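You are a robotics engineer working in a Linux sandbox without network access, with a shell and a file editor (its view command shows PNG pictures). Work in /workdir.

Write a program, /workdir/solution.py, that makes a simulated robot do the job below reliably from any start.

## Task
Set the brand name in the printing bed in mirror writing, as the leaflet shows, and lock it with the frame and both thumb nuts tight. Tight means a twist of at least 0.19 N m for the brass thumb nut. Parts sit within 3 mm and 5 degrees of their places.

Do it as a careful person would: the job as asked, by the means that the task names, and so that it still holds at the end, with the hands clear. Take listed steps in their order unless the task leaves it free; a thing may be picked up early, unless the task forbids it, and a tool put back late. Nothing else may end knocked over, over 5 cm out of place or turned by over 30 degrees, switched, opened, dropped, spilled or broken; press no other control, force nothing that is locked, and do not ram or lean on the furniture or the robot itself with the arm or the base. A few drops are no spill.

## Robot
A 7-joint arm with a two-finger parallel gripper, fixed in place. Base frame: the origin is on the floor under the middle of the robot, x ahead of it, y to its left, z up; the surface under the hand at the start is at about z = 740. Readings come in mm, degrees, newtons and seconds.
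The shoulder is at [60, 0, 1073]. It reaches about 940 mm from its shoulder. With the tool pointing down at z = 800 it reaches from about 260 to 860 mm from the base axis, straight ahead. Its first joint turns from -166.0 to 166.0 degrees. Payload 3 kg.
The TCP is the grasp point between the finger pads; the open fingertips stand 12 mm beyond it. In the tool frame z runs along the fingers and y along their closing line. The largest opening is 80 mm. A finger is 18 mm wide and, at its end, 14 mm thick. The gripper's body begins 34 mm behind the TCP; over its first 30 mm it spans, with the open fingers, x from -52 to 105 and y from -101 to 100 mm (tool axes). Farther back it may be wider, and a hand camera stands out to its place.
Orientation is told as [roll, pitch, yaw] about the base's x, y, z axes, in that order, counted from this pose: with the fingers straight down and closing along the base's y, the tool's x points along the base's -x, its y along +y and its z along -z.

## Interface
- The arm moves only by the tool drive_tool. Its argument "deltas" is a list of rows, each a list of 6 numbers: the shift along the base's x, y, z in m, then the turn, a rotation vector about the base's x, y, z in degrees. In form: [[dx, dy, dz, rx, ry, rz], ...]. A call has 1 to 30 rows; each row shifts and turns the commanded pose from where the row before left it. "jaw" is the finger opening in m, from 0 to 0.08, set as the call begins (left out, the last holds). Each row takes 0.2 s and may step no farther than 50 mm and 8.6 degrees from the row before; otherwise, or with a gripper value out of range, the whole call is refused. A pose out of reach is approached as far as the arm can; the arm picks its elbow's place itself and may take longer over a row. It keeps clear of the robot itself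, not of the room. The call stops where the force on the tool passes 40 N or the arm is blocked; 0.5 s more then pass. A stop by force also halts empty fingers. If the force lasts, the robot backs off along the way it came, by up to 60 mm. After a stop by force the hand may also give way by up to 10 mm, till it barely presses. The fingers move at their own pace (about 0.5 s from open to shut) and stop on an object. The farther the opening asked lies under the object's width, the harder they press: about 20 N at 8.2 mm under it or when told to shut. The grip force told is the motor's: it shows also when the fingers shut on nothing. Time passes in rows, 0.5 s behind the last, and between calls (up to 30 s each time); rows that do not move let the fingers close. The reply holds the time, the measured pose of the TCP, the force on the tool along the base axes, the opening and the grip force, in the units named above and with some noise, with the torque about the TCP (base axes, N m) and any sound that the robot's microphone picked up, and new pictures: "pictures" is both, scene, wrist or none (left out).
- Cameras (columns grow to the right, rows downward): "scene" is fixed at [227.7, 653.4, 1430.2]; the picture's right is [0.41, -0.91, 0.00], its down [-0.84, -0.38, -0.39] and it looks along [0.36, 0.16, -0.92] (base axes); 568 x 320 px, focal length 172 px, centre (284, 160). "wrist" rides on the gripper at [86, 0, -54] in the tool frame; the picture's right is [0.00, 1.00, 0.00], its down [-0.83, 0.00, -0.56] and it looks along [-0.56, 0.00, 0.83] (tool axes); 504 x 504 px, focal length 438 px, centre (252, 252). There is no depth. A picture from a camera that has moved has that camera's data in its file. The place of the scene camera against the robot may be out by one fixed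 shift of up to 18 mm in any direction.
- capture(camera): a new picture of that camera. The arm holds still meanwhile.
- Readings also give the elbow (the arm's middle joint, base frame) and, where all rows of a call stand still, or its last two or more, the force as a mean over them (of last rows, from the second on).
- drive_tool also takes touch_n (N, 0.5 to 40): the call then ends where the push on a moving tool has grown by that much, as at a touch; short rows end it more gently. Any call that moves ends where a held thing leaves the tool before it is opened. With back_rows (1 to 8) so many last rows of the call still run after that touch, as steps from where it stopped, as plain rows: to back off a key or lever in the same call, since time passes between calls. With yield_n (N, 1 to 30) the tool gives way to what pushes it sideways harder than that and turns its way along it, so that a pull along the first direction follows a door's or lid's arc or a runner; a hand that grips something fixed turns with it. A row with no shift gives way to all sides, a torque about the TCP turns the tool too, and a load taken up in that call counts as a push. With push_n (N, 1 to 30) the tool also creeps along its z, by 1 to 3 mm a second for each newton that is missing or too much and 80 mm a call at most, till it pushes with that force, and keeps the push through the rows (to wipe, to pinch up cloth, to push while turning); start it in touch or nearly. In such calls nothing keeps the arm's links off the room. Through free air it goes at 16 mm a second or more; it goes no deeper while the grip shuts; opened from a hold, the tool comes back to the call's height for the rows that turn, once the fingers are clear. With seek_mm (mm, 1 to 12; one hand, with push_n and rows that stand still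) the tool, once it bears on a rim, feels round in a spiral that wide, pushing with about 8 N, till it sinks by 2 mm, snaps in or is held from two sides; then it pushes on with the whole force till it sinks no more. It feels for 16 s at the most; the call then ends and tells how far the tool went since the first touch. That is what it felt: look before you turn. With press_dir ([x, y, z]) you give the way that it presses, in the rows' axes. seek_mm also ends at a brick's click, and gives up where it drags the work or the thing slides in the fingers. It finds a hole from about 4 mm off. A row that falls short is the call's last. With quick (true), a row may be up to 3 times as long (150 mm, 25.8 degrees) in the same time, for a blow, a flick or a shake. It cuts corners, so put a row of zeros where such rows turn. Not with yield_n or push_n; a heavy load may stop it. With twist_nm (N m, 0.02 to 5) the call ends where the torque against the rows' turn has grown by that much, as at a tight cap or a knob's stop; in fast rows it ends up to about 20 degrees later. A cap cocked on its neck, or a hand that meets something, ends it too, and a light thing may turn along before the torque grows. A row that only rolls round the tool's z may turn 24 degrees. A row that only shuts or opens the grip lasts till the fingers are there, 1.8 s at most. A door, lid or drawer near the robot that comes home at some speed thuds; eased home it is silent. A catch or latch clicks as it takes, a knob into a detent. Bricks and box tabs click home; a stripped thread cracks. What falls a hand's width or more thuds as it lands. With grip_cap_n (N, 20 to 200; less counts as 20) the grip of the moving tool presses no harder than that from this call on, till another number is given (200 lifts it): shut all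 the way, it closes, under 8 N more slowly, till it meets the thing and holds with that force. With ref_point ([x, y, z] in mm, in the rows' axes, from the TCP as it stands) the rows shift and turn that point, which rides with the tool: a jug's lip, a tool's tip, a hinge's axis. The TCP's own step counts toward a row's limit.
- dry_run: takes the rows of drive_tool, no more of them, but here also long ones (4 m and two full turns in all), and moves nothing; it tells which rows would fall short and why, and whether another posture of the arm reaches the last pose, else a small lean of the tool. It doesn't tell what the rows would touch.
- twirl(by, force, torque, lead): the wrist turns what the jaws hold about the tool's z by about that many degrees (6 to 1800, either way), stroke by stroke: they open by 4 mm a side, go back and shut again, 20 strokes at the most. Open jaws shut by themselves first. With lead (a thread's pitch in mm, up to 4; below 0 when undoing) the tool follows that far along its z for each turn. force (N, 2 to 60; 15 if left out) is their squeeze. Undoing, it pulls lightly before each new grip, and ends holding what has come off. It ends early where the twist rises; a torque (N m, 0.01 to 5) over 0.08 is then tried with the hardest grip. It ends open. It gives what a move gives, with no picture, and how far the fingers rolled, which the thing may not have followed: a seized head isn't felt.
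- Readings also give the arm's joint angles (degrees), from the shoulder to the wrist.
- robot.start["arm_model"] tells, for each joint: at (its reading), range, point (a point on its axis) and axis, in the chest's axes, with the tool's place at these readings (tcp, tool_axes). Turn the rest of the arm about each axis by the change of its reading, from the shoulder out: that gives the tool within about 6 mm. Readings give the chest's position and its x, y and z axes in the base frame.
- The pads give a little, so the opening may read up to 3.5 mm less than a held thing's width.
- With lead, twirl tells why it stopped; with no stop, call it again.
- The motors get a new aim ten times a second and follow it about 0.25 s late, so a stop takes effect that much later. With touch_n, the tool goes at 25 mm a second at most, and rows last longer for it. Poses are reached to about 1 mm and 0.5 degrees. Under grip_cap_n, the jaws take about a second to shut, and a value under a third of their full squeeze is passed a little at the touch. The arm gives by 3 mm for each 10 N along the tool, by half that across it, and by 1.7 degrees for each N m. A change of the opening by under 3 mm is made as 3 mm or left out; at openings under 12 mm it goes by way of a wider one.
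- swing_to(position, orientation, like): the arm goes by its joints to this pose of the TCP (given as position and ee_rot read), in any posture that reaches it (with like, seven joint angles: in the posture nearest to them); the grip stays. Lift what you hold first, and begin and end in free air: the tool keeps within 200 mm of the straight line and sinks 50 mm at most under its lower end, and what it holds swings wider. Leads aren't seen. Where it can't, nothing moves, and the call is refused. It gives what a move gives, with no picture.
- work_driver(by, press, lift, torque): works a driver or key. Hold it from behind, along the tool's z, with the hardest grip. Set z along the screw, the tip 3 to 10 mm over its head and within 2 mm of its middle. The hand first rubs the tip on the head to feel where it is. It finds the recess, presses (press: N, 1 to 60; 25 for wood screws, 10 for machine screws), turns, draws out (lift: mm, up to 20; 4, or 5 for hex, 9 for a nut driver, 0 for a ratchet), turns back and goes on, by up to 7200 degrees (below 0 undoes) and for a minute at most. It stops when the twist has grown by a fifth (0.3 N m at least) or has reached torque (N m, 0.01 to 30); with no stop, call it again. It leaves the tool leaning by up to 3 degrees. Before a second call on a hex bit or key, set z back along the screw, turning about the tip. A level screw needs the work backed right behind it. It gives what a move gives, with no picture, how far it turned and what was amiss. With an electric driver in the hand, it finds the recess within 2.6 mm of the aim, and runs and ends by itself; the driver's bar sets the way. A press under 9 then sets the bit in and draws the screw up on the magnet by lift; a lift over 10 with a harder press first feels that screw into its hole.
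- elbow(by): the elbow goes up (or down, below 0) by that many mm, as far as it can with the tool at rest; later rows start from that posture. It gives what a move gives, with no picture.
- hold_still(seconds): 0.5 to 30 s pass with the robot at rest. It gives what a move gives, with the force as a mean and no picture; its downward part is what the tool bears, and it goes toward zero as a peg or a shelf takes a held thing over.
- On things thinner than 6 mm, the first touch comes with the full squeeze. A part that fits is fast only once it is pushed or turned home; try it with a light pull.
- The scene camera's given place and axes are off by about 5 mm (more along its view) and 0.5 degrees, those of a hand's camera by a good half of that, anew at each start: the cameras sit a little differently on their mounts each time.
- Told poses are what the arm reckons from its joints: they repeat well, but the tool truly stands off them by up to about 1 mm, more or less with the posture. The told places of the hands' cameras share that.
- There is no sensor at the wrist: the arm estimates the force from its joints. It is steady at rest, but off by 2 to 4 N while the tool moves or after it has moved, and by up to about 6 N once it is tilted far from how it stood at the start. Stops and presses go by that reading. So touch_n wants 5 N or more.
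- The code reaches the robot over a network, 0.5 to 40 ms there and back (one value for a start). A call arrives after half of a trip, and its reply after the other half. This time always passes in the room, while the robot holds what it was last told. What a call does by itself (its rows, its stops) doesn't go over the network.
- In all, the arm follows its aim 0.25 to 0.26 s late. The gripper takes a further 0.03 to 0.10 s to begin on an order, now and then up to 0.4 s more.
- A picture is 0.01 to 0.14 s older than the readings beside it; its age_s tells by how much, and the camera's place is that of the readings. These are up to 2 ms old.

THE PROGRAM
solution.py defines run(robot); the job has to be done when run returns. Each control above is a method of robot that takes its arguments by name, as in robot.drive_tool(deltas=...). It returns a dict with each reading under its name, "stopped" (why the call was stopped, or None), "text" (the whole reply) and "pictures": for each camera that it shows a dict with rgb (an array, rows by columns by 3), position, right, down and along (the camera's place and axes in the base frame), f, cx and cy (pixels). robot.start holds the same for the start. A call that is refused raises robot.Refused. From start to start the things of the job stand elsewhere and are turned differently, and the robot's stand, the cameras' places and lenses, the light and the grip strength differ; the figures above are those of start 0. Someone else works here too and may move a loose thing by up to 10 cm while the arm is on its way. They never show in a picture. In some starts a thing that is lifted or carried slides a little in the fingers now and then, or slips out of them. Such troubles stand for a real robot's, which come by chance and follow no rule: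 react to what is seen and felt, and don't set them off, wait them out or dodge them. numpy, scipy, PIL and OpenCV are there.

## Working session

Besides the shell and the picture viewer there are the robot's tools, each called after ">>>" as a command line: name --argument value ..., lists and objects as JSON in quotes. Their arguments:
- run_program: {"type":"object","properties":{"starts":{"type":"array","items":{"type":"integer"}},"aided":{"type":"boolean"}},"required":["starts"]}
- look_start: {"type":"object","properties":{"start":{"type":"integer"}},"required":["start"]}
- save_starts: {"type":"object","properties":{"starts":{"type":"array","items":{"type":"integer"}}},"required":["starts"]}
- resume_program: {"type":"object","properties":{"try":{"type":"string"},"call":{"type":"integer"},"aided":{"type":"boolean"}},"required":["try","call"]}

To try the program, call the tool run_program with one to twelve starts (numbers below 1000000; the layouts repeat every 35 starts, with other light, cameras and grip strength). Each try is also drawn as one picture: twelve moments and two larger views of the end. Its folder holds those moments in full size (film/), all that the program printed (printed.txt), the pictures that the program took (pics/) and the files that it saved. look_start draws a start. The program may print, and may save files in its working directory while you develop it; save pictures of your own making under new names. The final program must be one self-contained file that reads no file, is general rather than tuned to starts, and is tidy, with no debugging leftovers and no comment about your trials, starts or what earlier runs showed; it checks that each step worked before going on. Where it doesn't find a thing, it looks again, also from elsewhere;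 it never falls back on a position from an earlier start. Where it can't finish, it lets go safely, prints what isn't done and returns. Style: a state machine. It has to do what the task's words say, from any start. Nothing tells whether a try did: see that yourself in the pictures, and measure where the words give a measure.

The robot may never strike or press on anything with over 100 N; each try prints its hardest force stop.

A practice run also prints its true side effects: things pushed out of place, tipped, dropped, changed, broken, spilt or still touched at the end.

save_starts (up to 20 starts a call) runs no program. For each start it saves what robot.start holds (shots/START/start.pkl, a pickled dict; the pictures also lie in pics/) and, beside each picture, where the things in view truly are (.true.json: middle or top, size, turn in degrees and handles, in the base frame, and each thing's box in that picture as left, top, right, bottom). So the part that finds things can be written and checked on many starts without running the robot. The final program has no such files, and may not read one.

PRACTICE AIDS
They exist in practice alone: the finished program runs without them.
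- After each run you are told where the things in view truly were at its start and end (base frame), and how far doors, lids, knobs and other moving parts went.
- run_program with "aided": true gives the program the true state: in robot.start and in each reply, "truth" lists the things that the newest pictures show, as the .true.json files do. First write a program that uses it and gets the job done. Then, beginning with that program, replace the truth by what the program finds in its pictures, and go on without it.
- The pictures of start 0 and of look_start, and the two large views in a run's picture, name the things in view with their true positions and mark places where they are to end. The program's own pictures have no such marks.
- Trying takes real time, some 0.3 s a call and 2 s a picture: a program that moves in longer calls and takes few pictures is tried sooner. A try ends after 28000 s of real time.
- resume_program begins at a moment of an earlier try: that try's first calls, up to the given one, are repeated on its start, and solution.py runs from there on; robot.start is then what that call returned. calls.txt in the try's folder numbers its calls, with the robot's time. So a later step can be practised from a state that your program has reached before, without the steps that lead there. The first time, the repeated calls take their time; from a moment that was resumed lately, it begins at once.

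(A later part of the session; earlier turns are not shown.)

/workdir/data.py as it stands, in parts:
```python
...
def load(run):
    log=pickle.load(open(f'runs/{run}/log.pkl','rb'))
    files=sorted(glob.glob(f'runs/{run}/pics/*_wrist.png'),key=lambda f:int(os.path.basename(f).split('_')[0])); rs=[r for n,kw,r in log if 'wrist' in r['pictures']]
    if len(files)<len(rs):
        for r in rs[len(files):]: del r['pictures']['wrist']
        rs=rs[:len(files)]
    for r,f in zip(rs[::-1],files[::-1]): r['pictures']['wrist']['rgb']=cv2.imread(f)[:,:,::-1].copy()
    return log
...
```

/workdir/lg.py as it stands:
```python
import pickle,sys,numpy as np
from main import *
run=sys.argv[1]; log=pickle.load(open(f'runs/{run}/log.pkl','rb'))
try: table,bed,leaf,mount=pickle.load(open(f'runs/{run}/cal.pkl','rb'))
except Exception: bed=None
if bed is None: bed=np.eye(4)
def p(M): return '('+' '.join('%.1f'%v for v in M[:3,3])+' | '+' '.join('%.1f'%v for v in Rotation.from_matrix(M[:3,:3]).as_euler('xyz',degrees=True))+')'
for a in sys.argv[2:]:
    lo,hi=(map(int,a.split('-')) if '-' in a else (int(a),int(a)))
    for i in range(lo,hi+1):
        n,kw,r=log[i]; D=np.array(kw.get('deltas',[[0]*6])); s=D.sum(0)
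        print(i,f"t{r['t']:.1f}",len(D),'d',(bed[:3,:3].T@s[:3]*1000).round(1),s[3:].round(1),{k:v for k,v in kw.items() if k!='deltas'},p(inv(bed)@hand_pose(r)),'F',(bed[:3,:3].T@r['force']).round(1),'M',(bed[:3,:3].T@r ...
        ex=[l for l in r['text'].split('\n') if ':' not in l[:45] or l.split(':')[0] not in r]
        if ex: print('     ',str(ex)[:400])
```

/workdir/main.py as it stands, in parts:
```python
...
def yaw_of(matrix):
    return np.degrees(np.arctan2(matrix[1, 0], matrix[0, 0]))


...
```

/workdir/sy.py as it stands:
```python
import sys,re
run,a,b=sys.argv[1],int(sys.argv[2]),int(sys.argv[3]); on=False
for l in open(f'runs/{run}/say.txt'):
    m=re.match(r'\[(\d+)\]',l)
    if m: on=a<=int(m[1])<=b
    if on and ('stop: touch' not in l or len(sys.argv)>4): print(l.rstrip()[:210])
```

```bash
cd /workdir; python3 lg.py 035_start111 44-62; python3 sy.py 035_start111 40 62 | cut -c1-220
```

```text
44 t122.8 11 d [-227.7    5.7  -49. ] [-2.   4.4 44.4] {'jaw': 0.08, 'pictures': 'wrist'} (-228.1 -57.3 204.5 | -0.1 10.1 134.1) F [-0.4 -0.1  1.7] M [-0.04 -0.08  0.06] w 80.0  
45 t129.2 23 d [ -17.3   18.1 -107.3] [  7.7   2.5 127.2] {'jaw': 0.048, 'pictures': 'wrist'} (-246.1 -39.3 96.5 | 0.1 -0.1 -98.6) F [-0.4  2.4  1.1] M [-0.24 -0.15  0.13] w 48.0  
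46 t129.9 1 d [ 0.6 -0.4 -9.7] [ 0.  -0.1 -0. ] {} (-245.6 -39.4 87.1 | 0.1 -0.1 -98.6) F [-0.6  2.6  2.3] M [-0.22 -0.15  0.11] w 48.0  
47 t134.1 18 d [  0.2  -0.1 -60. ] [ 0.  -0.1 -0. ] {'touch_n': 7.0} (-245.6 -39.7 26.7 | 0.1 -0.1 -98.6) F [-1.3  0.7  1.8] M [-0.21 -0.25  0.13] w 48.0  
48 t135.0 1 d [0. 0. 0.] [0. 0. 0.] {'jaw': 0.0} (-245.6 -39.7 26.6 | 0.1 -0.1 -98.6) F [-1.5  0.7  1.7] M [-0.22 -0.26  0.12] w 35.4  
49 t136.7 6 d [ 0.  0. 62.] [-0.  0. -0.] {'pictures': 'wrist'} (-245.1 -39.4 88.1 | 0.1 -0.1 -98.6) F [1.5 0.8 2.9] M [-0.13  0.16  0.  ] w 35.4  
50 t140.9 18 d [320.9  38.9  -1.7] [ -0.2  -0.3 -81.6] {'pictures': 'wrist'} (75.4 -1.0 86.9 | 0.0 0.5 179.7) F [-1.  -0.5 -0.4] M [-0.08 -0.25 -0.01] w 35.4  
51 t143.9 12 d [  1.1   0.9 -36.2] [0.1 0.  0. ] {'touch_n': 7.0} (76.9 0.1 51.0 | -0.2 0.1 179.7) F [-0.1  0.1  1.2] M [-0.05 -0.03  0.04] w 35.4  
52 t144.6 1 d [-0.1 -0.  -0.2] [-0.1  0.1  0. ] {} (77.0 0.2 51.1 | -0.1 0.4 179.7) F [0.5 0.5 1.2] M [-0.06 -0.02 -0.04] w 35.4  
53 t145.3 1 d [-0.2 -0.1 -0.3] [0. 0. 0.] {} (76.6 0.2 50.9 | 0.0 0.6 179.7) F [ 0.1 -0.2  1. ] M [-0.06 -0.07 -0.06] w 35.4  
54 t146.3 7 d [  0.    0.  -15.2] [ 0. -0. -0.] {'touch_n': 7.0} (76.5 -0.1 48.1 | 0.0 0.6 179.7) F [ 0.4 -0.3  3.4] M [-0.06 -0.07  0.05] w 35.4 STOP 
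55 t150.2 17 d [ 0. -0. -0.] [ 0. -0. -0.] {'push_n': 6.0} (76.3 0.4 48.1 | -0.1 0.4 179.9) F [-1.5  1.8  6.1] M [-0.21 -0.45 -0.04] w 35.4  
56 t151.3 6 d [  0.    0.  -12.5] [ 0. -0.  0.] {'touch_n': 7.0} (75.9 0.3 47.6 | -0.1 0.3 179.8) F [-1.9  1.2  3.5] M [-0.24 -0.38 -0.12] w 35.4 STOP 
57 t155.2 17 d [0. 0. 0.] [ 0.  0. -0.] {'push_n': 6.0} (76.1 0.4 47.5 | -0.1 0.7 -180.0) F [0.  1.3 5.1] M [-0.21 -0.09 -0.01] w 35.4  
58 t156.4 6 d [  0.    0.  -11.9] [0. 0. 0.] {'touch_n': 7.0} (76.1 0.1 47.4 | 0.0 0.7 -180.0) F [0.  1.  3.3] M [-0.2   0.04 -0.01] w 35.4 STOP 
59 t160.3 17 d [-0. -0. -0.] [-0. -0. -0.] {'push_n': 6.0} (76.4 0.3 47.4 | -0.1 0.5 179.8) F [0.  0.3 5.9] M [-0.13 -0.07  0.03] w 35.4  
60 t161.4 6 d [  0.    0.  -11.8] [-0.  0.  0.] {'touch_n': 7.0} (76.6 0.3 47.2 | -0.1 0.5 179.8) F [0.3 1.  4.6] M [-0.18 -0.12  0.09] w 35.4 STOP 
61 t162.4 2 d [0. 0. 0.] [0. 0. 0.] {} (76.4 0.5 47.3 | -0.1 0.5 179.8) F [0.3 1.2 3.1] M [-0.18 -0.11  0.09] w 35.4  
62 t164.6 3 d [ 0.   0.  41.4] [0. 0. 0.] {'touch_n': 15.0} (76.0 -0.1 89.0 | -0.1 0.5 179.8) F [-0.1  0.7  0.2] M [-0.07 -0.11 -0.1 ] w 0.0 STOP 
[42]     swing_to [534.9, 511.5, 1000.5] [ 65.  35. -28.  82.  26.  72.  59.] [45. 32. -0. 82. 10. 69. 67.]
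[42]     at (-245.3 -39.5 -0.1 | 0.0 0.0 81.2) TRUE ([-245.0, -39.0, 15.7], 81, 0)
[42] INSPECT M t=116
[43] LOCATE M t=120
[44]     at (-245.3 -39.3 -0.1 | 0.0 0.0 81.5) grasp (0.0 0.0 27.0 | 0.0 0.0 180.0) (36.0, 48.0, 0, True) cost 1 TRUE ([-244.9, -38.8, 15.7], 81, 0)
[44] PICK M t=123
[49]     held (0.4 -0.2 -26.5 | -0.0 0.3 -179.9) change (0.4 -0.2 0.0 | 0.0 -0.4 0.1) m0.62 s1.00
[49]     width 35.4 force 26.3 [0.8, -1.5, 2.9]
[49] SET M t=137
[50]     held (0.3 -0.1 -26.4 | -0.0 0.3 -180.0) change (-0.1 0.0 0.1 | -0.0 -0.1 -0.0) m0.59 s1.00
[50]     bed change (1.2 0.7 -0.0 | 0.0 0.0 -0.1) m0.73 s0.31
[54]     jiggle
[56]     jiggle
[58]     jiggle
[60]   !! Setback the part 'M' didn't go into its seat
[60] RECOVER M t=161
[62]     stop: stopped in row 3: the held thing left the tool; the commanded pose is now the measured one [607.9, 173.9, 829.1] [0.7, 0.1, 0.2] 0.0
[62] SHIFT M t=165
```

```bash
cd /workdir; cat lg.py; cat resume.py; cat build.sh; cat dbg/log.py; cat t_held.py; cat t_bedm.py
```

```text
import pickle,sys,numpy as np
from main import *
run=sys.argv[1]; log=pickle.load(open(f'runs/{run}/log.pkl','rb'))
try: table,bed,leaf,mount=pickle.load(open(f'runs/{run}/cal.pkl','rb'))
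except Exception: bed=None
if bed is None: bed=np.eye(4)
def p(M): return '('+' '.join('%.1f'%v for v in M[:3,3])+' | '+' '.join('%.1f'%v for v in Rotation.from_matrix(M[:3,:3]).as_euler('xyz',degrees=True))+')'
for a in sys.argv[2:]:
    lo,hi=(map(int,a.split('-')) if '-' in a else (int(a),int(a)))
    for i in range(lo,hi+1):
        n,kw,r=log[i]; D=np.array(kw.get('deltas',[[0]*6])); s=D.sum(0)
        print(i,f"t{r['t']:.1f}",len(D),'d',(bed[:3,:3].T@s[:3]*1000).round(1),s[3:].round(1),{k:v for k,v in kw.items() if k!='deltas'},p(inv(bed)@hand_pose(r)),'F',(bed[:3,:3].T@r['force']).round(1),'M',(bed[:3,:3].T@r['moment']).round(2),'w',r['grip_width'],'STOP' if r['stopped'] else '',[round(x) for x in r['joint angles']] if "J" in __import__("os").environ else '')
        ex=[l for l in r['text'].split('\n') if ':' not in l[:45] or l.split(':')[0] not in r]
        if ex: print('     ',str(ex)[:400])
# python3 resume.py RUN CALL [state] : builds solution.py that goes on from that state
import pickle,sys,base64,os,zlib
run,call=sys.argv[1],int(sys.argv[2]); S=pickle.load(open(f'runs/{run}/states.pkl','rb'))
keys=[k for k in S if k[0]==call and (len(sys.argv)<4 or k[1]==sys.argv[3])]; k=keys[0]; print(k)
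import numpy as np, fix_state
_s=list(pickle.loads(S[k])); _s[2]=fix_state.upgrade(_s[2]); S[k]=pickle.dumps(tuple(_s))
from PIL import Image
start=pickle.load(open(f'runs/{run}/log.pkl','rb'))[0][2]
open('dbg/_resume.py','w').write(f'''
def experiment(robot):
    import base64,zlib
    job_vars,grasp,scene_vars,told,mount,arm_vars,votes,tried=_pickle.loads(zlib.decompress(base64.b64decode({base64.b64encode(zlib.compress(S[k]))!r})))
    now=robot.start; robot.start=_pickle.loads(base64.b64decode({base64.b64encode(pickle.dumps(start))!r}))
    job=Job(robot); robot.start=job.arm.reading=now
    vars(job).update(job_vars); job.grasp=grasp and Grasp(*grasp); vars(job.scene).update(scene_vars); vars(job.arm).update(arm_vars)
    _unvotes(job.scene,votes); job.planner.tried=tried
    job.camera.told_mount,job.camera.mount=told,mount
    globals().get('tweak',lambda j:0)(job)
    job.run(State.{(sys.argv[4] if len(sys.argv)>4 else k[1]).upper()})
''')
os.system('./build.sh _resume')
#!/bin/bash
cd /workdir; cat src/p*.py > main.py
if [ "$1" = clean ]; then cp main.py solution.py; else cat main.py dbg/log.py ${1:+dbg/$1.py} > solution.py; fi
python3 -m py_compile solution.py


import zlib as _zlib, pickle as _pickle, time as _time, traceback as _tb, builtins as _b, functools as _ft
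_STATES={}
def say(*a):
    with open('say.txt','a') as f: _b.print(f'[{len(ROBOT.log)-1}]',*a,file=f)
import warnings as _w; _w.filterwarnings('ignore',message='Gimbal')
def _p(M):
    return '('+' '.join('%.1f'%v for v in M[:3,3])+' | '+' '.join('%.1f'%v for v in Rotation.from_matrix(M[:3,:3]).as_euler('xyz',degrees=True))+')'
class _Logged:
    def __init__(s,robot):
        s._r=robot; s.start=robot.start; s.Refused=robot.Refused; s.log=[('start',{},s._strip(robot.start))]
    def _strip(s,r):
        r=dict(r); r['pictures']={k:{**v,'rgb':None} for k,v in r.get('pictures',{}).items()}; return r
    def __getattr__(s,name):
        def call(**kw):
            r=getattr(s._r,name)(**kw); s.log.append((name,kw,s._strip(r)))
            if name not in ('drive_tool',): say('   ',name,r['position'],np.round(s.log[-2][2]['joint angles']),np.round(r['joint angles']),r['stopped'] or '')
            elif r['stopped'] or r.get('heard'): say('    stop:',('touch' if 'as much as was asked' in (r['stopped'] or '') else (r['stopped'] or '')[:110]),r['position'],r['force'],r['grip_width'],r.get('heard') or '')
            return r
        return call
def _votes(sc):
    return None if sc.cells is None else (sc.cells[0,0,0].copy(),sc.votes.shape,_zlib.compress(np.int8(np.clip(np.round(sc.votes*2),-120,120)).tobytes(),3))
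def _unvotes(sc,v):
    if v is None: return
    steps=np.arange(0,1401.,5); g=np.meshgrid(steps,sc.LEVELS-4,steps); sc.cells=v[0]+np.stack([g[0],g[2],g[1]],-1)
    sc.votes=np.frombuffer(_zlib.decompress(v[2]),np.int8).reshape(v[1])/2.
def _wrap_state(n):
    f=getattr(Job,n)
    def g(self):
        global JOB; JOB=self
        _STATES[len(ROBOT.log)-1,n]=_pickle.dumps(({k:v for k,v in vars(self).items() if k not in ('robot','arm','scene','planner','camera','grasp')},self.grasp and tuple(self.grasp),{k:v for k,v in vars(self.scene).items() if k not in ('cells','votes')},self.camera.told_mount,self.camera.mount,{k:v for k,v in vars(self.arm).items() if k not in ('robot','reading')},_votes(self.scene),self.planner.tried))
        say(n.upper(),self.part or '', 't=%.0f'%self.arm.reading['t'])
        try: r=f(self)
        except Exception as e: say('  !!',type(e).__name__,e); raise
        if n in ('locate','search') and self.part in self.scene.loose: say('    at',_p(inv(self.scene.bed)@self.scene.loose[self.part]),*(('grasp',_p(self.grasp.hand),self.grasp[1:],'cost %.0f'%_COST[0]) if r is State.PICK and self.grasp else ()),_true(self))
        if n=='shift': say('    to',_p(inv(self.scene.bed)@self.scene.loose[self.part]),_true(self))
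        if n=='pick': say('    width',self.arm.opening,'force',self.arm.reading['grip_force'],self.arm.reading['force'])
        if n=='set' and self.part in self.scene.seated: pass
        if n=='calibrate': say('    table %.1f'%self.scene.table,'mount',_p(inv(self.camera.told_mount)@self.camera.mount),'leaflet',self.scene.leaflet is not None)
        if n=='survey': say('    loose',list(self.scene.loose))
        return r
    setattr(Job,n,g)
for _s in State:
    if _s.name not in ('DONE','CHOOSE'): _wrap_state(_s.name.lower())
_LAST=[]; _COST=[0]
def _true(job):
    name=job.part; key=f'letter {name.lower()} block' if name in BRAND else 'frame' if name=='frame' else 'thumb nut'
    for _,_,r in ROBOT.log[::-1]:
        T=[t for t in r.get('truth',[]) if key in t['name']]
        if T: return 'TRUE '+' '.join(str((np.round(apply(inv(job.scene.bed),t['centre']),1).tolist(),round(wrap(t['yaw']-yaw_of(job.scene.bed))),t.get('tilt'))) for t in T)
    return ''
_pg=Job.plan_grasp
def _plan(self):
    _COST[0]=_pg(self); return _COST[0]
Job.plan_grasp=_plan
_sf=Silhouettes.find
def _find(self,*a):
    r=_sf(self,*a); say('    silhouette',len(self.views),None if r is None else 'like %.2f tilt %.0f'%(self.likeness(r),tilt_of(r))); return r
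Silhouettes.find=_find
_rh=Job.refit_held
def _refit_held(self,view):
    old=self.held; _rh(self,view); m=_fh(view,SHAPES[self.part],self.held,(.01,)*6); say('    held',_p(self.held),'change',_p(self.held@inv(old)),'m%.2f s%.2f'%m[1:])
Job.refit_held=_refit_held
_fh=fit_held
def fit_held(view,shape,guess,*a):
    r=_fh(view,shape,guess,*a); _LAST[:]=[r]; return r
_rb=Job.refit_bed
def _refit_bed(self,view):
    old=self.scene.bed; r=_rb(self,view); say('    bed change',_p(inv(old)@r),'m%.2f s%.2f'%_LF[0][1:]); return r
Job.refit_bed=_refit_bed
_ss=Job.seen_seated
def _seen(self,view,name):
    r=_ss(self,view,name); f=_LF[0]
    if r is None or name==self.part or self.part=='frame': say('    seated',len(view),name,'NO' if r is None else 'ok',_p(inv(self.scene.bed@seats_of(name)[0])@f.pose),'m%.2f'%f.matched)
    return r
Job.seen_seated=_seen
_LF=[None]; _fit=fit
def fit(*a,**k):
    r=_LF[0]=_fit(*a,**k); return r
_tw0=Arm.twist
_TW=[]
def _twist(self,*a):
    r=_tw0(self,*a); _TW.append('%.2f'%r)
    if len(_TW)==12: say('    twist',*_TW,ROBOT.log[-2][2]['grip_force']); _TW.clear()
    return r
Arm.twist=_twist
_st0=Arm.stroke
def _stroke(self,**k):
    r=_st0(self,**k); L=[x[2] for x in ROBOT.log[-5:]]; say('    stroke',r,[x['grip_width'] for x in L],[x['moment'][2] for x in L],L[-1]['force'],L[-1]['position'],L[-1]['grip_force']); return r
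Arm.stroke=_stroke
_jg=Arm.jiggle
def _jig(self,*a):
    say('    jiggle'); return _jg(self,*a)
Arm.jiggle=_jig
_run=globals().get('run')
def run(robot):
    global ROBOT
    ROBOT=r=_Logged(robot); t=_time.time()
    try: (globals().get('experiment') or _run)(r)
    except Exception: say(_tb.format_exc()); raise
    finally:
        _pickle.dump(r.log,open('log.pkl','wb')); print('real',round(_time.time()-t),'cpu',round(_time.process_time()),'calls',len(r.log))
        _pickle.dump(_STATES,open('states.pkl','wb'))
        if 'JOB' in globals(): _pickle.dump((JOB.scene.table,JOB.scene.bed,JOB.scene.leaflet,JOB.camera.mount),open('cal.pkl','wb'))
from ov import *
ims=[]
for a in sys.argv[1:]:
  run,cs=a.split(':'); log,cam,bed=opened(run); H=helds(run)
  for i in map(int,cs.split(',')):
    v=View(log[i][2],cam); k=max(k for k in H if k<=i); part,h=H[k]
    ims.append(draw(v,[(SHAPES[part],v.hand@h,(0,255,255))] if k==i else [],3,(152,274,352,504)))
    T=[t for t in log[i][2].get('truth',[]) if f'letter {part.lower()} ' in t['name']]
    print(i,part,[(np.round(apply(inv(v.hand),t['centre']),1),t['tilt']) for t in T], np.round(apply(h,[0,0,16]),1))
grid(ims,3)
from ov import *
ims=[]
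for a in sys.argv[1:]:
    r,i=a.split(':'); i=int(i); S=pickle.load(open(f'runs/{r}/states.pkl','rb')); log=load(r)
    k=max(k for k in S if k[0]<i); d=pickle.loads(S[k]); sc=Scene(0); vars(sc).update(d[2]); cam=Camera(log[0][2]); cam.mount=d[4]
    held=d[0]['held']; v=View(log[i][2],cam,None if held is None else apply(held,corners(SHAPES[d[0]['part']].boxes))); sh=BED.behind(sc.seated_boxes())
    f=fit([v],sh,sc.bed,(2,2,0.1,0,0,1)); print(a,k,f[1:],np.round(step_between(sc.bed,f.pose),1))
    pts,px,nm,st,_=projected_edges(v,sh,inv(v.eye)@f.pose,v.open)
    P,T,N,_,_=match_edges(v,sh,inv(v.eye)@f.pose,2,v.open)
    ok=abs(((v.project(apply(f.pose,P))-T)*N).sum(1))<1
    im=cv2.resize(np.clip(v.rgb*1.2,0,255).astype(np.uint8),None,fx=1.5,fy=1.5,interpolation=cv2.INTER_CUBIC)
    for u in px: cv2.circle(im,tuple(int(x) for x in (u+0.5)*1.5),1,(255,0,0),-1)
    for u in v.project(apply(f.pose,P[ok])): cv2.circle(im,tuple(int(x) for x in (u+0.5)*1.5),1,(0,255,0),-1)
    ims.append(im[::-1,::-1].copy())
grid(ims,2)
```

```bash
cd /workdir; python3 t_bedm.py 035_start111:50 ; python3 - <<'E'
import pickle,numpy as np
from main import *
run='035_start111'
log=pickle.load(open(f'runs/{run}/log.pkl','rb'))
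S=pickle.load(open(f'runs/{run}/states.pkl','rb'))
k=max(k for k in S if k[0]<50); d=pickle.loads(S[k]); bed=d[2]['bed']; print(k, bed[:3,3], yaw_of(bed))
for i in (12,14,42,50):
    for t in log[i][2].get('truth',[]):
        if 'bed' in t['name'] or ' m ' in t['name']: print(i,{k:v for k,v in t.items() if k!='box'})
E
grep -E 'bed change|held|jiggle|!!|SET' runs/035_start111/say.txt | cut -c1-150 | head -70
```

```text
035_start111:50 (49, 'set') (np.float64(0.7215909090909091), np.float64(0.30985915492957744)) [ 1.2  0.8 -0.   0.   0.  -0.1]
(49, 'set') [607.58161906 250.03146273 740.27921448] -90.04927040939916
12 {'name': 'letter m block', 'centre': [579.0, 491.0, 756.0], 'size': [30.0, 44.0, 32.0], 'yaw': 15.0, 'tilt': 0, 'foot_top_z': [740.0, 772.0]}
12 {'name': 'printing bed', 'centre': [608.0, 250.0, 759.0], 'size': [304.0, 72.0, 38.0], 'yaw': -90.0, 'tilt': 0, 'foot_top_z': [740.0, 778.0]}
14 {'name': 'letter m block', 'centre': [579.0, 491.0, 756.0], 'size': [30.0, 44.0, 32.0], 'yaw': 15.0, 'tilt': 0, 'foot_top_z': [740.0, 772.0]}
14 {'name': 'printing bed', 'centre': [608.0, 250.0, 759.0], 'size': [304.0, 72.0, 38.0], 'yaw': -90.0, 'tilt': 0, 'foot_top_z': [740.0, 778.0]}
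42 {'name': 'letter m block', 'centre': [569.0, 495.0, 756.0], 'size': [30.0, 44.0, 32.0], 'yaw': -9.0, 'tilt': 0, 'foot_top_z': [740.0, 772.0]}
42 {'name': 'printing bed', 'centre': [608.0, 250.0, 759.0], 'size': [304.0, 72.0, 38.0], 'yaw': -90.0, 'tilt': 0, 'foot_top_z': [740.0, 778.0]}
50 {'name': 'letter m block', 'centre': [607.0, 174.0, 817.0], 'size': [30.0, 44.0, 32.0], 'yaw': -90.0, 'tilt': 1, 'foot_top_z': [800.0, 833.0]}
50 {'name': 'printing bed', 'centre': [608.0, 250.0, 759.0], 'size': [304.0, 72.0, 38.0], 'yaw': -90.0, 'tilt': 0, 'foot_top_z': [740.0, 778.0]}
[33]     stop: stopped in row 5: the held thing left the tool; the commanded pose is now the measured one [577.6, 490.3, 817.2] [1.9, 0.0, 0.3] 0.0 
[33]   !! Setback the part 'M' wasn't lifted
[49]     held (0.4 -0.2 -26.5 | -0.0 0.3 -179.9) change (0.4 -0.2 0.0 | 0.0 -0.4 0.1) m0.62 s1.00
[49] SET M t=137
[50]     held (0.3 -0.1 -26.4 | -0.0 0.3 -180.0) change (-0.1 0.0 0.1 | -0.0 -0.1 -0.0) m0.59 s1.00
[50]     bed change (1.2 0.7 -0.0 | 0.0 0.0 -0.1) m0.73 s0.31
[54]     jiggle
[56]     jiggle
[58]     jiggle
[60]   !! Setback the part 'M' didn't go into its seat
[62]     stop: stopped in row 3: the held thing left the tool; the commanded pose is now the measured one [607.9, 173.9, 829.1] [0.7, 0.1, 0.2] 0.0 
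[65]   !! Setback the part 'M' wasn't put down
[90]     held (0.1 -0.3 -26.9 | 0.3 0.1 -179.5) change (-0.7 -0.1 -0.0 | -0.3 -0.5 0.5) m0.56 s1.00
[90] SET M t=252
[91]     held (-0.1 -0.2 -26.8 | 0.3 0.1 -179.4) change (-0.2 0.0 0.2 | 0.0 -0.0 0.1) m0.55 s1.00
[91]     bed change (1.2 0.1 -0.0 | 0.0 0.0 0.0) m0.73 s0.32
[95]     jiggle
[97]     jiggle
[99]     jiggle
[101]   !! Setback the part 'M' didn't go into its seat
[128]     held (0.5 -0.2 -26.7 | -0.1 0.3 179.8) change (0.4 -0.2 -0.1 | 0.1 -0.6 -0.2) m0.54 s1.00
[128] SET M t=344
[129]     held (0.4 -0.1 -26.6 | -0.2 0.3 -179.9) change (-0.1 0.1 0.1 | 0.1 -0.0 0.2) m0.57 s1.00
[129]     bed change (1.0 0.5 0.0 | 0.0 0.0 0.0) m0.74 s0.31
[139]     jiggle
[141]     jiggle
[143]     jiggle
[145]   !! Setback the part 'M' didn't go into its seat
[148]     stop: stopped in row 5: the held thing left the tool; the commanded pose is now the measured one [550.7, 176.8, 827.5] [1.3, -0.5, 1.7] 0.0 
[148]   !! Setback the arm was stopped on its way
[184]     held (1.0 -0.2 -26.8 | -0.2 0.4 179.9) change (0.3 -0.2 0.1 | 0.2 -0.5 -0.1) m0.57 s1.00
[184] SET M t=481
[185]     held (1.0 -0.1 -26.8 | -0.2 0.5 -179.9) change (-0.1 0.1 0.1 | 0.0 -0.1 0.2) m0.57 s1.00
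[185]     bed change (1.2 0.4 -0.0 | 0.0 0.0 -0.0) m0.69 s0.33
[188]     jiggle
[190]     jiggle
[192]     jiggle
[194]   !! Setback the part 'M' didn't go into its seat
[196] SET M t=507
[197]     held (-0.4 -0.0 -26.2 | -0.3 -3.1 180.0) change (0.3 -0.0 0.6 | 0.1 3.6 -0.1) m0.52 s1.00
[197]     bed change (1.2 0.4 0.0 | 0.0 0.0 0.0) m0.72 s0.31
[206]     jiggle
[208]     jiggle
[210]     jiggle
[212]   !! Setback the part 'M' didn't go into its seat
[226]     held (0.5 -0.3 -27.2 | 0.1 0.4 179.9) change (0.3 -0.2 0.1 | -0.1 -0.5 -0.1) m0.56 s1.00
[226] SET M t=566
[227]     held (0.4 -0.0 -27.1 | -0.2 0.4 -179.7) change (-0.1 0.1 0.1 | 0.3 -0.0 0.4) m0.59 s1.00
[227]     bed change (1.1 0.1 0.0 | 0.0 0.0 -0.0) m0.66 s0.34
[231]     jiggle
[233]     jiggle
[235]     jiggle
[237]   !! Setback the part 'M' didn't go into its seat
```

View /workdir/v/a.png

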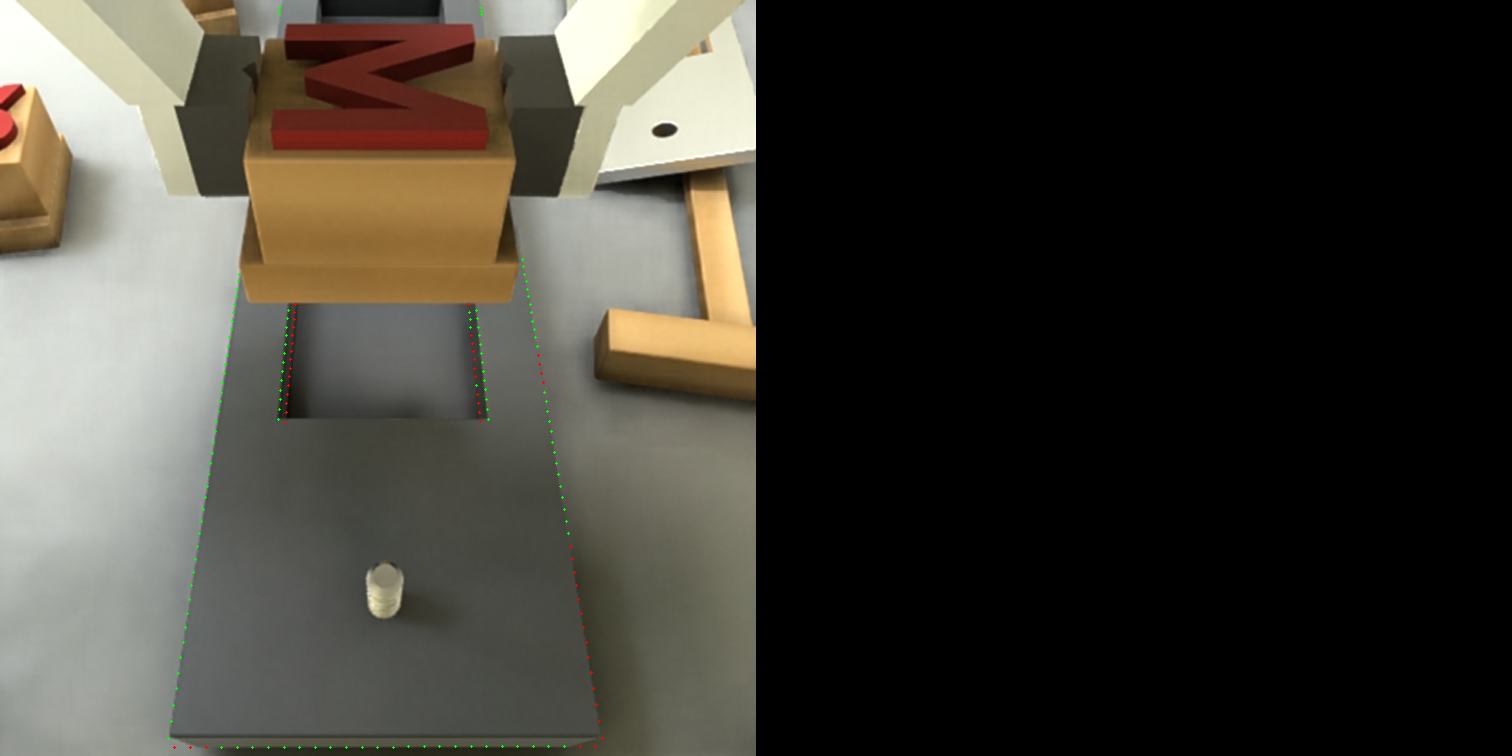

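```bash
cd /workdir; cat src/p1_shapes.py
```

```text
"""Sets the brand name in the printing bed in mirror writing and locks it with frame and nuts.

Lengths are in mm, angles in degrees, and a pose is a 4 x 4 matrix in the base frame.

The hand frame lies in the TCP. Its z points from the fingers up to the wrist, its y along the
closing line and its x away from the wrist camera. The frame of a part lies in the middle of its
underside. The bed's y points away from its yellow strip, and a letter's y to the letter's head.
"""
import contextlib
import enum
import itertools
from collections import Counter, namedtuple

import cv2
import numpy as np
from numpy.linalg import inv, norm
from scipy.spatial.transform import Rotation


# ---------------------------------------------------------------------------------------------
# Geometry
# ---------------------------------------------------------------------------------------------

UP = np.array([0.0, 0.0, 1.0])


def pose(x=0.0, y=0.0, z=0.0, yaw=0.0, pitch=0.0, roll=0.0):
    matrix = np.eye(4)
    matrix[:3, :3] = Rotation.from_euler("xyz", [roll, pitch, yaw], degrees=True).as_matrix()
    matrix[:3, 3] = x, y, z
    return matrix


def nudge(step):
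    """The pose of a small shift (three numbers) and turn (three more)."""
    matrix = np.eye(4)
    matrix[:3, :3] = Rotation.from_rotvec(step[3:6], degrees=True).as_matrix()
    matrix[:3, 3] = step[:3]
    return matrix


def apply(matrix, points):
    return np.asarray(points, float) @ matrix[:3, :3].T + matrix[:3, 3]


def raised(matrix, by):
    return pose(z=by) @ matrix


def unit(vectors):
    return vectors / (norm(vectors, axis=-1, keepdims=True) + 1e-12)


def wrap(angle):
    return (angle + 180.0) % 360.0 - 180.0


def yaw_of(matrix):
    return np.degrees(np.arctan2(matrix[1, 0], matrix[0, 0]))


def tilt_of(matrix):
    return np.degrees(np.arccos(np.clip(matrix[2, 2], -1.0, 1.0)))


def turn_between(first, second):
    return Rotation.from_matrix(second[:3, :3] @ first[:3, :3].T).as_rotvec(degrees=True)


def step_between(first, second):
    """The nudge that takes the first pose to the second, in the first one's axes."""
    change = inv(first) @ second
    return np.r_[change[:3, 3], turn_between(np.eye(4), change)]


def apart(first, second):
    """The level distance between two poses."""
    return norm(first[:2, 3] - second[:2, 3])


def rectangle(half_x, half_y, x=0.0, y=0.0):
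    return [(x - half_x, y - half_y), (x + half_x, y - half_y),
            (x + half_x, y + half_y), (x - half_x, y + half_y)]


def arc(x, y, radius, first, last, count):
    angles = np.radians(np.linspace(first, last, count))
    return list(zip(x + radius * np.cos(angles), y + radius * np.sin(angles)))


def circle(radius, x=0.0, count=24):
    return arc(x, 0.0, radius, 0, 360, count + 1)[:-1]


def mirrored(right_half):
    return right_half + [(-x, y) for x, y in reversed(right_half) if x]


def box(half_x, half_y, bottom, top, x=0.0, y=0.0):
    return np.array([(x - half_x, y - half_y, bottom), (x + half_x, y + half_y, top)])


def bounds(points):
    return np.array([np.min(points, 0), np.max(points, 0)])


def corners(boxes):
    return np.array([corner for low_high in boxes for corner in itertools.product(*low_high.T)])


def hidden_by(boxes, points, eye):
    """Which points the boxes hide from the eye."""
    hidden = np.zeros(len(points), bool)
    rays = eye - points + 1e-9
    for low, high in boxes:
        ends = np.stack([low + 0.1 - points, high - 0.1 - points]) / rays
        enter, leave = ends.min(0).max(1), ends.max(0).min(1)
        hidden |= (enter < leave) & (leave > 0)
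    return hidden


# ---------------------------------------------------------------------------------------------
# The parts of the kit
# ---------------------------------------------------------------------------------------------

BRAND = "MARLICOT"              # in the leaflet's order, from the bed's +x end on
SYMMETRIC = "IO"                # these read the same when turned half round
WIDTH = dict(M=30.0, A=25.8, R=22.9, L=20.0, I=12.6, C=21.9, O=24.4, T=21.0)
FOOT_LENGTH, FOOT_TOP = 44.0, 10.5
BODY_LENGTH, BODY_TOP, GLYPH_TOP = 36.0, 29.2, 32.0

BED_LENGTH, BED_WIDTH, BED_UNDERSIDE, BED_TOP = 304.0, 72.0, 2.5, 22.0
POCKET_LENGTH, POCKET_WIDTH, POCKET_FLOOR = 182.4, 45.6, 12.0
STRIP_LENGTH, STRIP_WIDTH = 80.0, 6.0
STUD_X, STUD_TOP, THREAD_PITCH = 130.0, 38.0, 1.0

FRAME_LENGTH, FRAME_WIDTH, FRAME_THICKNESS = 292.0, 56.0, 5.0
WINDOW_LENGTH, WINDOW_WIDTH, HOLE_RADIUS = 184.4, 38.6, 3.7
FRAME_SEAT = POCKET_FLOOR + FOOT_TOP

NUT_RADIUS, NUT_BORE, NUT_COLLAR, NUT_HEIGHT = 12.5, 3.2, 3.4, 14.0
COLLAR_RADIUS = 8.0
NUT_SEAT = FRAME_SEAT + FRAME_THICKNESS
NUT_START = STUD_TOP - 5.2      # a nut slips this far down its stud before the thread takes

LEAFLET_WIDTH, LEAFLET_LENGTH, LEAFLET_LEAN = 420.0, 301.0, 30.0

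# The mirrored letters as seen from above; outlines run anticlockwise and holes clockwise.
GLYPHS = dict(
    M=[mirrored([(0.85, -10.4), (8.5, 4.4), (8.5, -14), (13.05, -14), (13.05, 14), (8.25, 14),
                 (0, -1.9)])],
    A=[mirrored([(4.7, -8.3), (6.3, -14), (10.9, -14), (3.7, 14)]),
       [(0, 9.6), (3.55, -3.7), (-3.55, -3.7)]],
    R=[[(4.85, -14), (9.5, -14), (9.5, 14)] + arc(-0.9, 5.5, 8.55, 90, 250, 9)
       + [(-9.3, -14), (-4.3, -14), (1.4, -3.05), (4.85, -3.05)],
       [(4.85, 9.4), (4.85, 1.6)] + arc(-0.9, 5.5, 3.9, 270, 90, 7)],
    L=[[(-8, -14), (8, -14), (8, 14), (3.4, 14), (3.4, -9.4), (-8, -9.4)]],
    I=[rectangle(2.3, 14)],
    C=[arc(-0.15, -4.9, 9.05, -164, 0, 10) + arc(-0.15, 4.9, 9.05, 0, 164, 10)
       + arc(-0.15, 4.9, 4.4, 164, 0, 8) + arc(-0.15, -4.9, 4.4, 0, -164, 8)],
    O=[arc(0, 3.8, 10.2, 0, 180, 11) + arc(0, -3.8, 10.2, 180, 360, 11),
       arc(0, -3.8, 5.6, 360, 180, 9) + arc(0, 3.8, 5.6, 180, 0, 9)],
    T=[mirrored([(2.3, -14), (2.3, 9.4), (8.5, 9.4), (8.5, 14)])],
)

# The step in colour that is met on crossing an edge outward.
ANY = np.zeros(3)
BRIGHTER = np.array([1.0, 1.0, 1.0]) / np.sqrt(3)
LESS_RED = np.array([-1.0, 2.0, -1.0]) / np.sqrt(6)
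LESS_YELLOW = np.array([-1.0, -1.0, 2.0]) / np.sqrt(6)
LESS_WARM = np.array([-1.0, 0.0, 1.0]) / np.sqrt(2)


class Prism:
    """An upright prism, told by the edges that a camera sees of it.

    The colour steps are those of its top edge where the wall under it is hidden (rim) or seen
    (crease), of the lower edge of a seen wall (base) and of its upright outline (side). An edge
    with the step None is not used.
    """

    def __init__(self, outline, bottom, top, spacing, rim=None, crease=None, base=None, side=None):
        self.outline = np.array(outline, float)
        self.bottom, self.top, self.spacing = bottom, top, spacing
        self.rim, self.crease, self.base, self.side = rim, crease, base, side
        runs = np.roll(self.outline, -1, 0) - self.outline
        lengths = norm(runs, axis=1)
        self.normals = np.c_[runs[:, 1], -runs[:, 0]] / lengths[:, None]
        counts = np.maximum(1, (lengths / spacing).astype(int))
        self.wall = np.repeat(np.arange(len(runs)), counts)
        shares = np.concatenate([(np.arange(count) + 0.5) / count for count in counts])
        self.points = self.outline[self.wall] + runs[self.wall] * shares[:, None]

    def edges(self, eye):
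        """Rows of point, direction and colour step; outward is to the direction's right."""
        offset = ((eye[:2] - self.outline) * self.normals).sum(1)
        normals = self.normals[self.wall]
        directions = np.c_[-normals[:, 1], normals[:, 0], np.zeros(len(normals))]
        seen = offset[self.wall] > 0
        reach = norm(np.c_[self.points, np.full(len(seen), self.top)] - eye, axis=1)
        plain = offset[self.wall] * (self.top - self.bottom) / reach ** 2 > 0.006
        rows = [np.empty((0, 9))]
        for step, chosen, z in ((self.rim, ~seen, self.top), (self.crease, plain, self.top),
                                (self.base, seen if self.crease is None else plain, self.bottom)):
            if step is not None:
                rows.append(np.c_[self.points, np.full(len(seen), z), directions,
                                  np.tile(step, (len(seen), 1))][chosen])
        if self.side is not None:
            heights = np.arange(self.bottom + 1.0, self.top - 0.5, self.spacing)
            for corner, before, after in zip(self.outline, np.roll(offset, 1) > 0, offset > 0):
                if before != after:
                    rows.append([[*corner, z, 0, 0, 1 if before else -1, *self.side]
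                                 for z in heights])
        return np.vstack(rows)


class Shape:
    """Prisms that give a thing's edges, boxes that give its bulk, and boxes that hide edges.

    Its solids are the corners of the convex pieces that make up its silhouette, and its balance
    is its centre of mass. Seen from below, it shows the prisms of its underside, if it has such;
    those are told in a frame that is turned over about x.
    """

    def __init__(self, prisms, boxes, screens=(), solids=None, glyph=(), balance=0.0, underside=()):
        self.prisms, self.boxes, self.screens, self.glyph = prisms, boxes, screens, glyph
        self.balance, self.underside = balance * UP, underside
        self.solids = solids or [corners([part]) for part in boxes]
        self.outline = np.vstack([np.empty((0, 3)), *self.solids, *glyph])

    def edges(self, eye):
        if self.underside and eye[2] < 0:
            over = np.array([1, -1, -1, 1, -1, -1, 1, 1, 1])
            return np.vstack([prism.edges(eye * over[:3]) for prism in self.underside]) * over
        rows = np.vstack([prism.edges(eye) for prism in self.prisms])
        return rows[~hidden_by(self.screens, rows[:, :3], eye)]

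    def behind(self, screens):
        """The same shape with further boxes that may hide its edges."""
        return Shape(self.prisms, self.boxes, [*self.screens, *screens])


def extruded(outline, *levels):
    return np.array([(x, y, z) for z in levels for x, y in outline])


def glyph_prisms(letter):
    return [Prism(loop, BODY_TOP, GLYPH_TOP, 0.7, rim=LESS_RED, base=LESS_RED)
            for loop in GLYPHS[letter]]


def block_shape(letter):
    half = WIDTH[letter] / 2
    wood = dict(spacing=1.0, rim=LESS_WARM, side=LESS_WARM)
    foot, body = box(half, FOOT_LENGTH / 2, 0, FOOT_TOP), box(half, BODY_LENGTH / 2, 0, BODY_TOP)
    return Shape([Prism(rectangle(half, FOOT_LENGTH / 2), 0, FOOT_TOP, base=LESS_WARM, **wood),
                  Prism(rectangle(half, BODY_LENGTH / 2), FOOT_TOP, BODY_TOP, **wood),
                  *glyph_prisms(letter)],
                 [foot, box(half, BODY_LENGTH / 2, 0, GLYPH_TOP)], [foot, body],
                 [corners([foot]), corners([body])],
                 [extruded(loop, z) for z in (BODY_TOP, GLYPH_TOP) for loop in GLYPHS[letter]],
                 balance=14.0)


def bed_shape():
    half_x, half_y = BED_LENGTH / 2, BED_WIDTH / 2
    pocket = rectangle(POCKET_LENGTH / 2, POCKET_WIDTH / 2)[::-1]
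    strip = rectangle(STRIP_LENGTH / 2, STRIP_WIDTH / 2, y=STRIP_WIDTH / 2 - half_y)
    rail = (BED_WIDTH - POCKET_WIDTH) / 4
    end = (BED_LENGTH - POCKET_LENGTH) / 4
    walls = [box(half_x, rail, 0, BED_TOP, y=side * (half_y - rail)) for side in (-1, 1)]
    walls += [box(end, half_y, 0, BED_TOP, x=side * (half_x - end)) for side in (-1, 1)]
    studs = [box(4, 4, 0, STUD_TOP, x=side * STUD_X) for side in (-1, 1)]
    return Shape([Prism(rectangle(half_x, half_y), BED_UNDERSIDE, BED_TOP, 2.5,
                        rim=BRIGHTER, crease=-BRIGHTER),
                  Prism(pocket, POCKET_FLOOR, BED_TOP, 2.5, crease=-BRIGHTER, base=BRIGHTER),
                  Prism(strip, BED_TOP, BED_TOP, 1.5, rim=LESS_YELLOW, base=LESS_YELLOW)],
                 [box(half_x, half_y, 0, POCKET_FLOOR), *walls, *studs], walls)


def frame_shape():
    half_x, half_y = FRAME_LENGTH / 2, FRAME_WIDTH / 2
    window = rectangle(WINDOW_LENGTH / 2, WINDOW_WIDTH / 2)[::-1]
    holes = [circle(HOLE_RADIUS, side * STUD_X, 16)[::-1] for side in (-1, 1)]
    return Shape([Prism(loop, 0, FRAME_THICKNESS, 2.0, rim=ANY, crease=ANY, base=ANY)
                  for loop in (rectangle(half_x, half_y), window)]
                 + [Prism(loop, 0, FRAME_THICKNESS, 0.7, rim=-BRIGHTER) for loop in holes],
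                 [box(half_x, half_y, 0, FRAME_THICKNESS)], balance=FRAME_THICKNESS / 2)


def leaflet_shape():
    """The printed sheet, in a frame whose y runs up the sheet from its lower edge."""
    sheet = rectangle(LEAFLET_WIDTH / 2, LEAFLET_LENGTH / 2, y=LEAFLET_LENGTH / 2)
    return Shape([Prism(sheet, 0, 0, 5.0, rim=-BRIGHTER, base=-BRIGHTER)],
                 [box(LEAFLET_WIDTH / 2, LEAFLET_LENGTH / 2, -3, 0, y=LEAFLET_LENGTH / 2)])


def nut_shape():
    def prisms(bottom, top, face):
        return [Prism(circle(NUT_RADIUS, count=36), bottom, top, 1.0,
                      rim=ANY, crease=ANY, base=ANY),
                Prism(circle(NUT_BORE, count=16)[::-1], face - NUT_HEIGHT, face - 0.5, 0.5,
                      rim=-BRIGHTER, crease=-BRIGHTER)]

    return Shape(prisms(NUT_COLLAR, NUT_HEIGHT, NUT_HEIGHT),
                 [box(NUT_RADIUS, NUT_RADIUS, 0, NUT_HEIGHT)],
                 solids=[extruded(circle(NUT_RADIUS, count=12), NUT_COLLAR, NUT_HEIGHT),
                         extruded(circle(COLLAR_RADIUS, count=12), 0, NUT_COLLAR)],
                 balance=8.2, underside=prisms(-NUT_HEIGHT, -NUT_COLLAR, 0.0))


NUTS = ("first nut", "second nut")
BED, LEAFLET, NUT = bed_shape(), leaflet_shape(), nut_shape()
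STRIP = Shape([], [box(STRIP_LENGTH / 2, STRIP_WIDTH / 2, BED_TOP, BED_TOP,
                       y=(STRIP_WIDTH - BED_WIDTH) / 2)])
SHAPES = {**{letter: block_shape(letter) for letter in BRAND}, "frame": frame_shape(),
          **{nut: NUT for nut in NUTS}}
FACES = {letter: Shape(glyph_prisms(letter), []) for letter in BRAND}
```

```bash
cd /workdir; cat src/p2_vision.py
```

```text
# ---------------------------------------------------------------------------------------------
# Pictures and fitting shapes to them
# ---------------------------------------------------------------------------------------------

FINGER_TIP, FINGER_HALF_WIDTH, FINGER_THICKNESS = 12.0, 9.0, 14.0

Fit = namedtuple("Fit", "pose matched shown")   # shares of the edges: matched, and in view


def best_of(fits):
    return max(fits, key=lambda found: found.matched)


def hand_pose(reading):
    return pose(*reading["position"], *reading["ee_rot"][::-1])


def finger_boxes(opening, margin=0.0):
    """Each finger as its slim end and two steps of its thicker root."""
    steps = ((FINGER_THICKNESS, -FINGER_TIP, 8.0), (20.0, 8.0, 20.0), (27.0, 20.0, 34.0))
    return [box(FINGER_HALF_WIDTH + margin, thickness / 2 + margin, bottom, top,
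                y=side * (opening + thickness) / 2)
            for side in (-1, 1) for thickness, bottom, top in steps]


class Camera:
    """The wrist camera; its mount is its pose in the hand frame."""

    def __init__(self, reading):
        picture = reading["pictures"]["wrist"]
        eye = np.eye(4)
        axes = np.array([picture["right"], picture["down"], picture["along"]], float).T
        eye[:3, :3] = Rotation.from_matrix(axes).as_matrix()
        eye[:3, 3] = picture["position"]
        self.told_mount = self.mount = inv(hand_pose(reading)) @ eye
        self.focal = picture["f"]
        self.centre = np.array([picture["cx"], picture["cy"]]) - 0.5

    def project(self, points):
        return self.focal * points[..., :2] / np.maximum(points[..., 2:], 1.0) + self.centre


class View:
    """A wrist picture with the hand's pose, and which of its pixels the hand leaves open."""

    def __init__(self, reading, camera, held_corners=None):
        self.camera = camera
        self.hand = hand_pose(reading)
        self.rgb = cv2.GaussianBlur(reading["pictures"]["wrist"]["rgb"].astype(np.float32),
                                    (0, 0), 0.7)
        self.whole = np.zeros(self.rgb.shape[:2], np.uint8)
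        self.whole[3:-3, 3:-3] = 1
        self.open = self.whole.copy()
        for finger in finger_boxes(reading["grip_width"], margin=2.0):
            self.cover(self.open, corners([finger + [[0, 0, -2], [0, 0, 0]]]))
        if held_corners is not None:
            self.cover(self.open, held_corners)

    def cover(self, mask, points_in_hand):
        pixels = self.camera.project(apply(inv(self.camera.mount), points_in_hand))
        cv2.fillConvexPoly(mask, cv2.convexHull(np.round(pixels).astype(np.int32)), 0)

    def cover_thing(self, mask, shape, place, margin):
        for part in shape.boxes:
            self.cover(mask, apply(inv(self.hand) @ place, corners([part + [[-margin], [margin]]])))

    @property
    def eye(self):
        return self.hand @ self.camera.mount

    def project(self, points):
        return self.camera.project(apply(inv(self.eye), points))

    def cast(self, pixels, z):
        """Where the rays of these pixels meet the level z."""
        flat = (np.asarray(pixels, float) - self.camera.centre) / self.camera.focal
        rays = np.concatenate([flat, np.ones_like(flat[..., :1])], -1) @ self.eye[:3, :3].T
        return self.eye[:3, 3] + rays * (z - self.eye[2, 3]) / np.minimum(rays[..., 2:], -0.05)

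    def shows(self, points):
        return sample(self.open, self.project(points), cv2.INTER_NEAREST) > 0


def sample(image, pixels, how=cv2.INTER_LINEAR):
    """The image's values at these pixels; zero outside of it."""
    flat = np.asarray(pixels, np.float32).reshape(-1, 2)
    padded = np.zeros((len(flat) // 1024 + 1, 1024, 2), np.float32)
    padded.reshape(-1, 2)[:len(flat)] = np.clip(flat, -10, 10000)
    values = cv2.remap(image, padded, None, how).reshape(-1, *image.shape[2:])
    return values[:len(flat)].reshape(np.shape(pixels)[:-1] + image.shape[2:])


def projected_edges(view, shape, in_camera, mask):
    """The shape's edges that are in view: points, pixels, outward normals and colour steps."""
    rows = shape.edges(inv(in_camera)[:3, 3])
    pixels = view.camera.project(apply(in_camera, rows[:, :3]))
    ahead = view.camera.project(apply(in_camera, rows[:, :3] + 0.1 * rows[:, 3:6])) - pixels
    normals = unit(np.c_[-ahead[:, 1], ahead[:, 0]])
    shown = sample(mask, pixels, cv2.INTER_NEAREST) > 0
    return (rows[shown, :3], pixels[shown], normals[shown], rows[shown, 6:],
            shown.sum() / max(len(rows), 1))


def edge_strengths(view, pixels, normals, steps, offsets):
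    """How plainly the picture shows each edge's colour step at these offsets along its normal."""
    along = np.c_[-normals[:, 1], normals[:, 0]]
    line = pixels[:, None] + offsets[None, :, None] * normals[:, None]
    change = sum(side * sample(view.rgb, line + (0.6 * side * normals + k * along)[:, None])
                 for side in (-1, 1) for k in (-1.2, 0, 1.2)) / 3.6
    return np.where(steps.any(1)[:, None], (change * steps[:, None]).sum(-1), norm(change, axis=-1))


def match_edges(view, shape, in_camera, radius, mask):
    """Seeks each edge point within the radius: points, found pixels, normals, and the counts."""
    points, pixels, normals, steps, shown = projected_edges(view, shape, in_camera, mask)
    offsets = np.arange(-radius - 0.5, radius + 0.75, 0.5)
    strength = edge_strengths(view, pixels, normals, steps, offsets)
    before, here, after = strength[:, :-2], strength[:, 1:-1], strength[:, 2:]
    merit = np.where((here >= before) & (here > after) & (here > 2.5), np.sqrt(np.abs(here)), 0)
    best = np.argmax(merit * np.exp(-(offsets[1:-1] / radius) ** 2), 1)
    each = np.arange(len(best)), best
    found = merit[each] > 0
    bend = np.minimum(before[each] - 2 * here[each] + after[each], -1e-6)
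    offset = offsets[1:-1][best] + 0.25 * (before[each] - after[each]) / bend
    targets = pixels + normals * offset[:, None]
    return points[found], targets[found], normals[found], len(points), shown


def align(views, shape, placing, spread, radii, held=False, start=None):
    """Adjusts the numbers that placing(numbers, view) turns into the shape's pose in the camera.

    spread is how far each number may be expected from zero. Gives the numbers, the share of the
    edges in view that the pictures bear out, and the largest share of edges in any view.
    """
    spread = np.asarray(spread, float)
    numbers = np.zeros(len(spread)) if start is None else np.array(start, float)
    free = np.flatnonzero(spread)

    def misses(values):
        return np.concatenate([
            ((view.camera.project(apply(placing(values, view), points)) - targets) * normals).sum(1)
            for view, (points, targets, normals, _, _) in zip(views, matches)])

    for radius in radii:
        matches = [match_edges(view, shape, placing(numbers, view), radius,
                               view.whole if held else view.open) for view in views]
        miss = misses(numbers)
        slopes = np.array([(misses(numbers + 0.01 * change) - miss) / 0.01
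                           for change in np.eye(len(spread))[free]]).T
        step = np.zeros(len(free))
        for scale in (radius / 2, radius / 3, radius / 4, radius / 5, radius / 5):
            weights = 0.3 / (1 + ((miss + slopes @ step) / scale) ** 2)
            step = -np.linalg.solve(
                slopes.T @ (slopes * weights[:, None]) + np.diag(spread[free] ** -2),
                slopes.T @ (weights * miss) + numbers[free] / spread[free] ** 2)
        numbers[free] += step
    sought = sum(match[3] for match in matches)
    matched = (np.abs(misses(numbers)) < 1.0).sum() / max(sought, 1)
    return numbers, matched, max(match[4] for match in matches)


def fit(views, shape, guess, spread, radii=(8, 5, 3, 2, 2)):
    """Refines a thing's pose; spread is the doubt about its shift and turn, in its own axes."""
    numbers, matched, shown = align(
        views, shape, lambda step, view: inv(view.eye) @ guess @ nudge(step), spread, radii)
    return Fit(guess @ nudge(numbers), matched, shown)


def fit_held(view, shape, guess, spread):
    """Refines the pose of a held thing; the pose and the spread are in the hand frame."""
    numbers, matched, shown = align(
        [view], shape, lambda step, _: inv(view.camera.mount) @ nudge(step) @ guess, spread,
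        (16, 10, 6, 4, 2, 2), held=True)
    return Fit(nudge(numbers) @ guess, matched, shown)


def calibrate(views, bed, height_spread):
    """Refines the camera's mount together with the bed's pose, from views of several sides."""
    camera = views[0].camera
    start = np.r_[np.zeros(6), step_between(camera.told_mount, camera.mount)]

    def placing(numbers, view):
        return inv(view.hand @ camera.told_mount @ nudge(numbers[6:])) @ bed @ nudge(numbers[:6])

    spread = (6, 6, height_spread, 0, 0, 2, 3, 3, 5, 0.3, 0.3, 0.3)
    numbers, matched, shown = align(views, BED, placing, spread, (12, 8, 5, 3, 2, 2), start=start)
    camera.mount = camera.told_mount @ nudge(numbers[6:])
    return Fit(bed @ nudge(numbers[:6]), matched, shown)


def edge_score(views, shape, guess, slack):
    """How well the pictures show the shape's edges within slack pixels of a rough pose."""
    scores = [[0.0] * 20]
    for view in views:
        in_camera = inv(view.eye) @ guess
        _, pixels, normals, steps, _ = projected_edges(view, shape, in_camera, view.open)
        strength = edge_strengths(view, pixels, normals, steps, np.arange(-slack, slack + 0.5))
        scores.append(np.clip(strength.max(1) / 10.0, 0, 1))
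    return np.concatenate(scores).mean()


def blobs(mask, least):
    """The pixels of each connected patch of the mask that has at least so many."""
    count, labels, stats, _ = cv2.connectedComponentsWithStats(mask.astype(np.uint8))
    return [np.argwhere(labels == k)[:, ::-1] for k in range(1, count) if stats[k, 4] >= least]


def whole_blobs(mask, view, least):
    """Those blobs that are cut off neither by the picture's border nor by the hand."""
    inner = cv2.erode(view.open, np.ones((3, 3)))
    return [pixels for pixels in blobs(mask & (view.open > 0), least)
            if inner[pixels[:, 1], pixels[:, 0]].all()]
```

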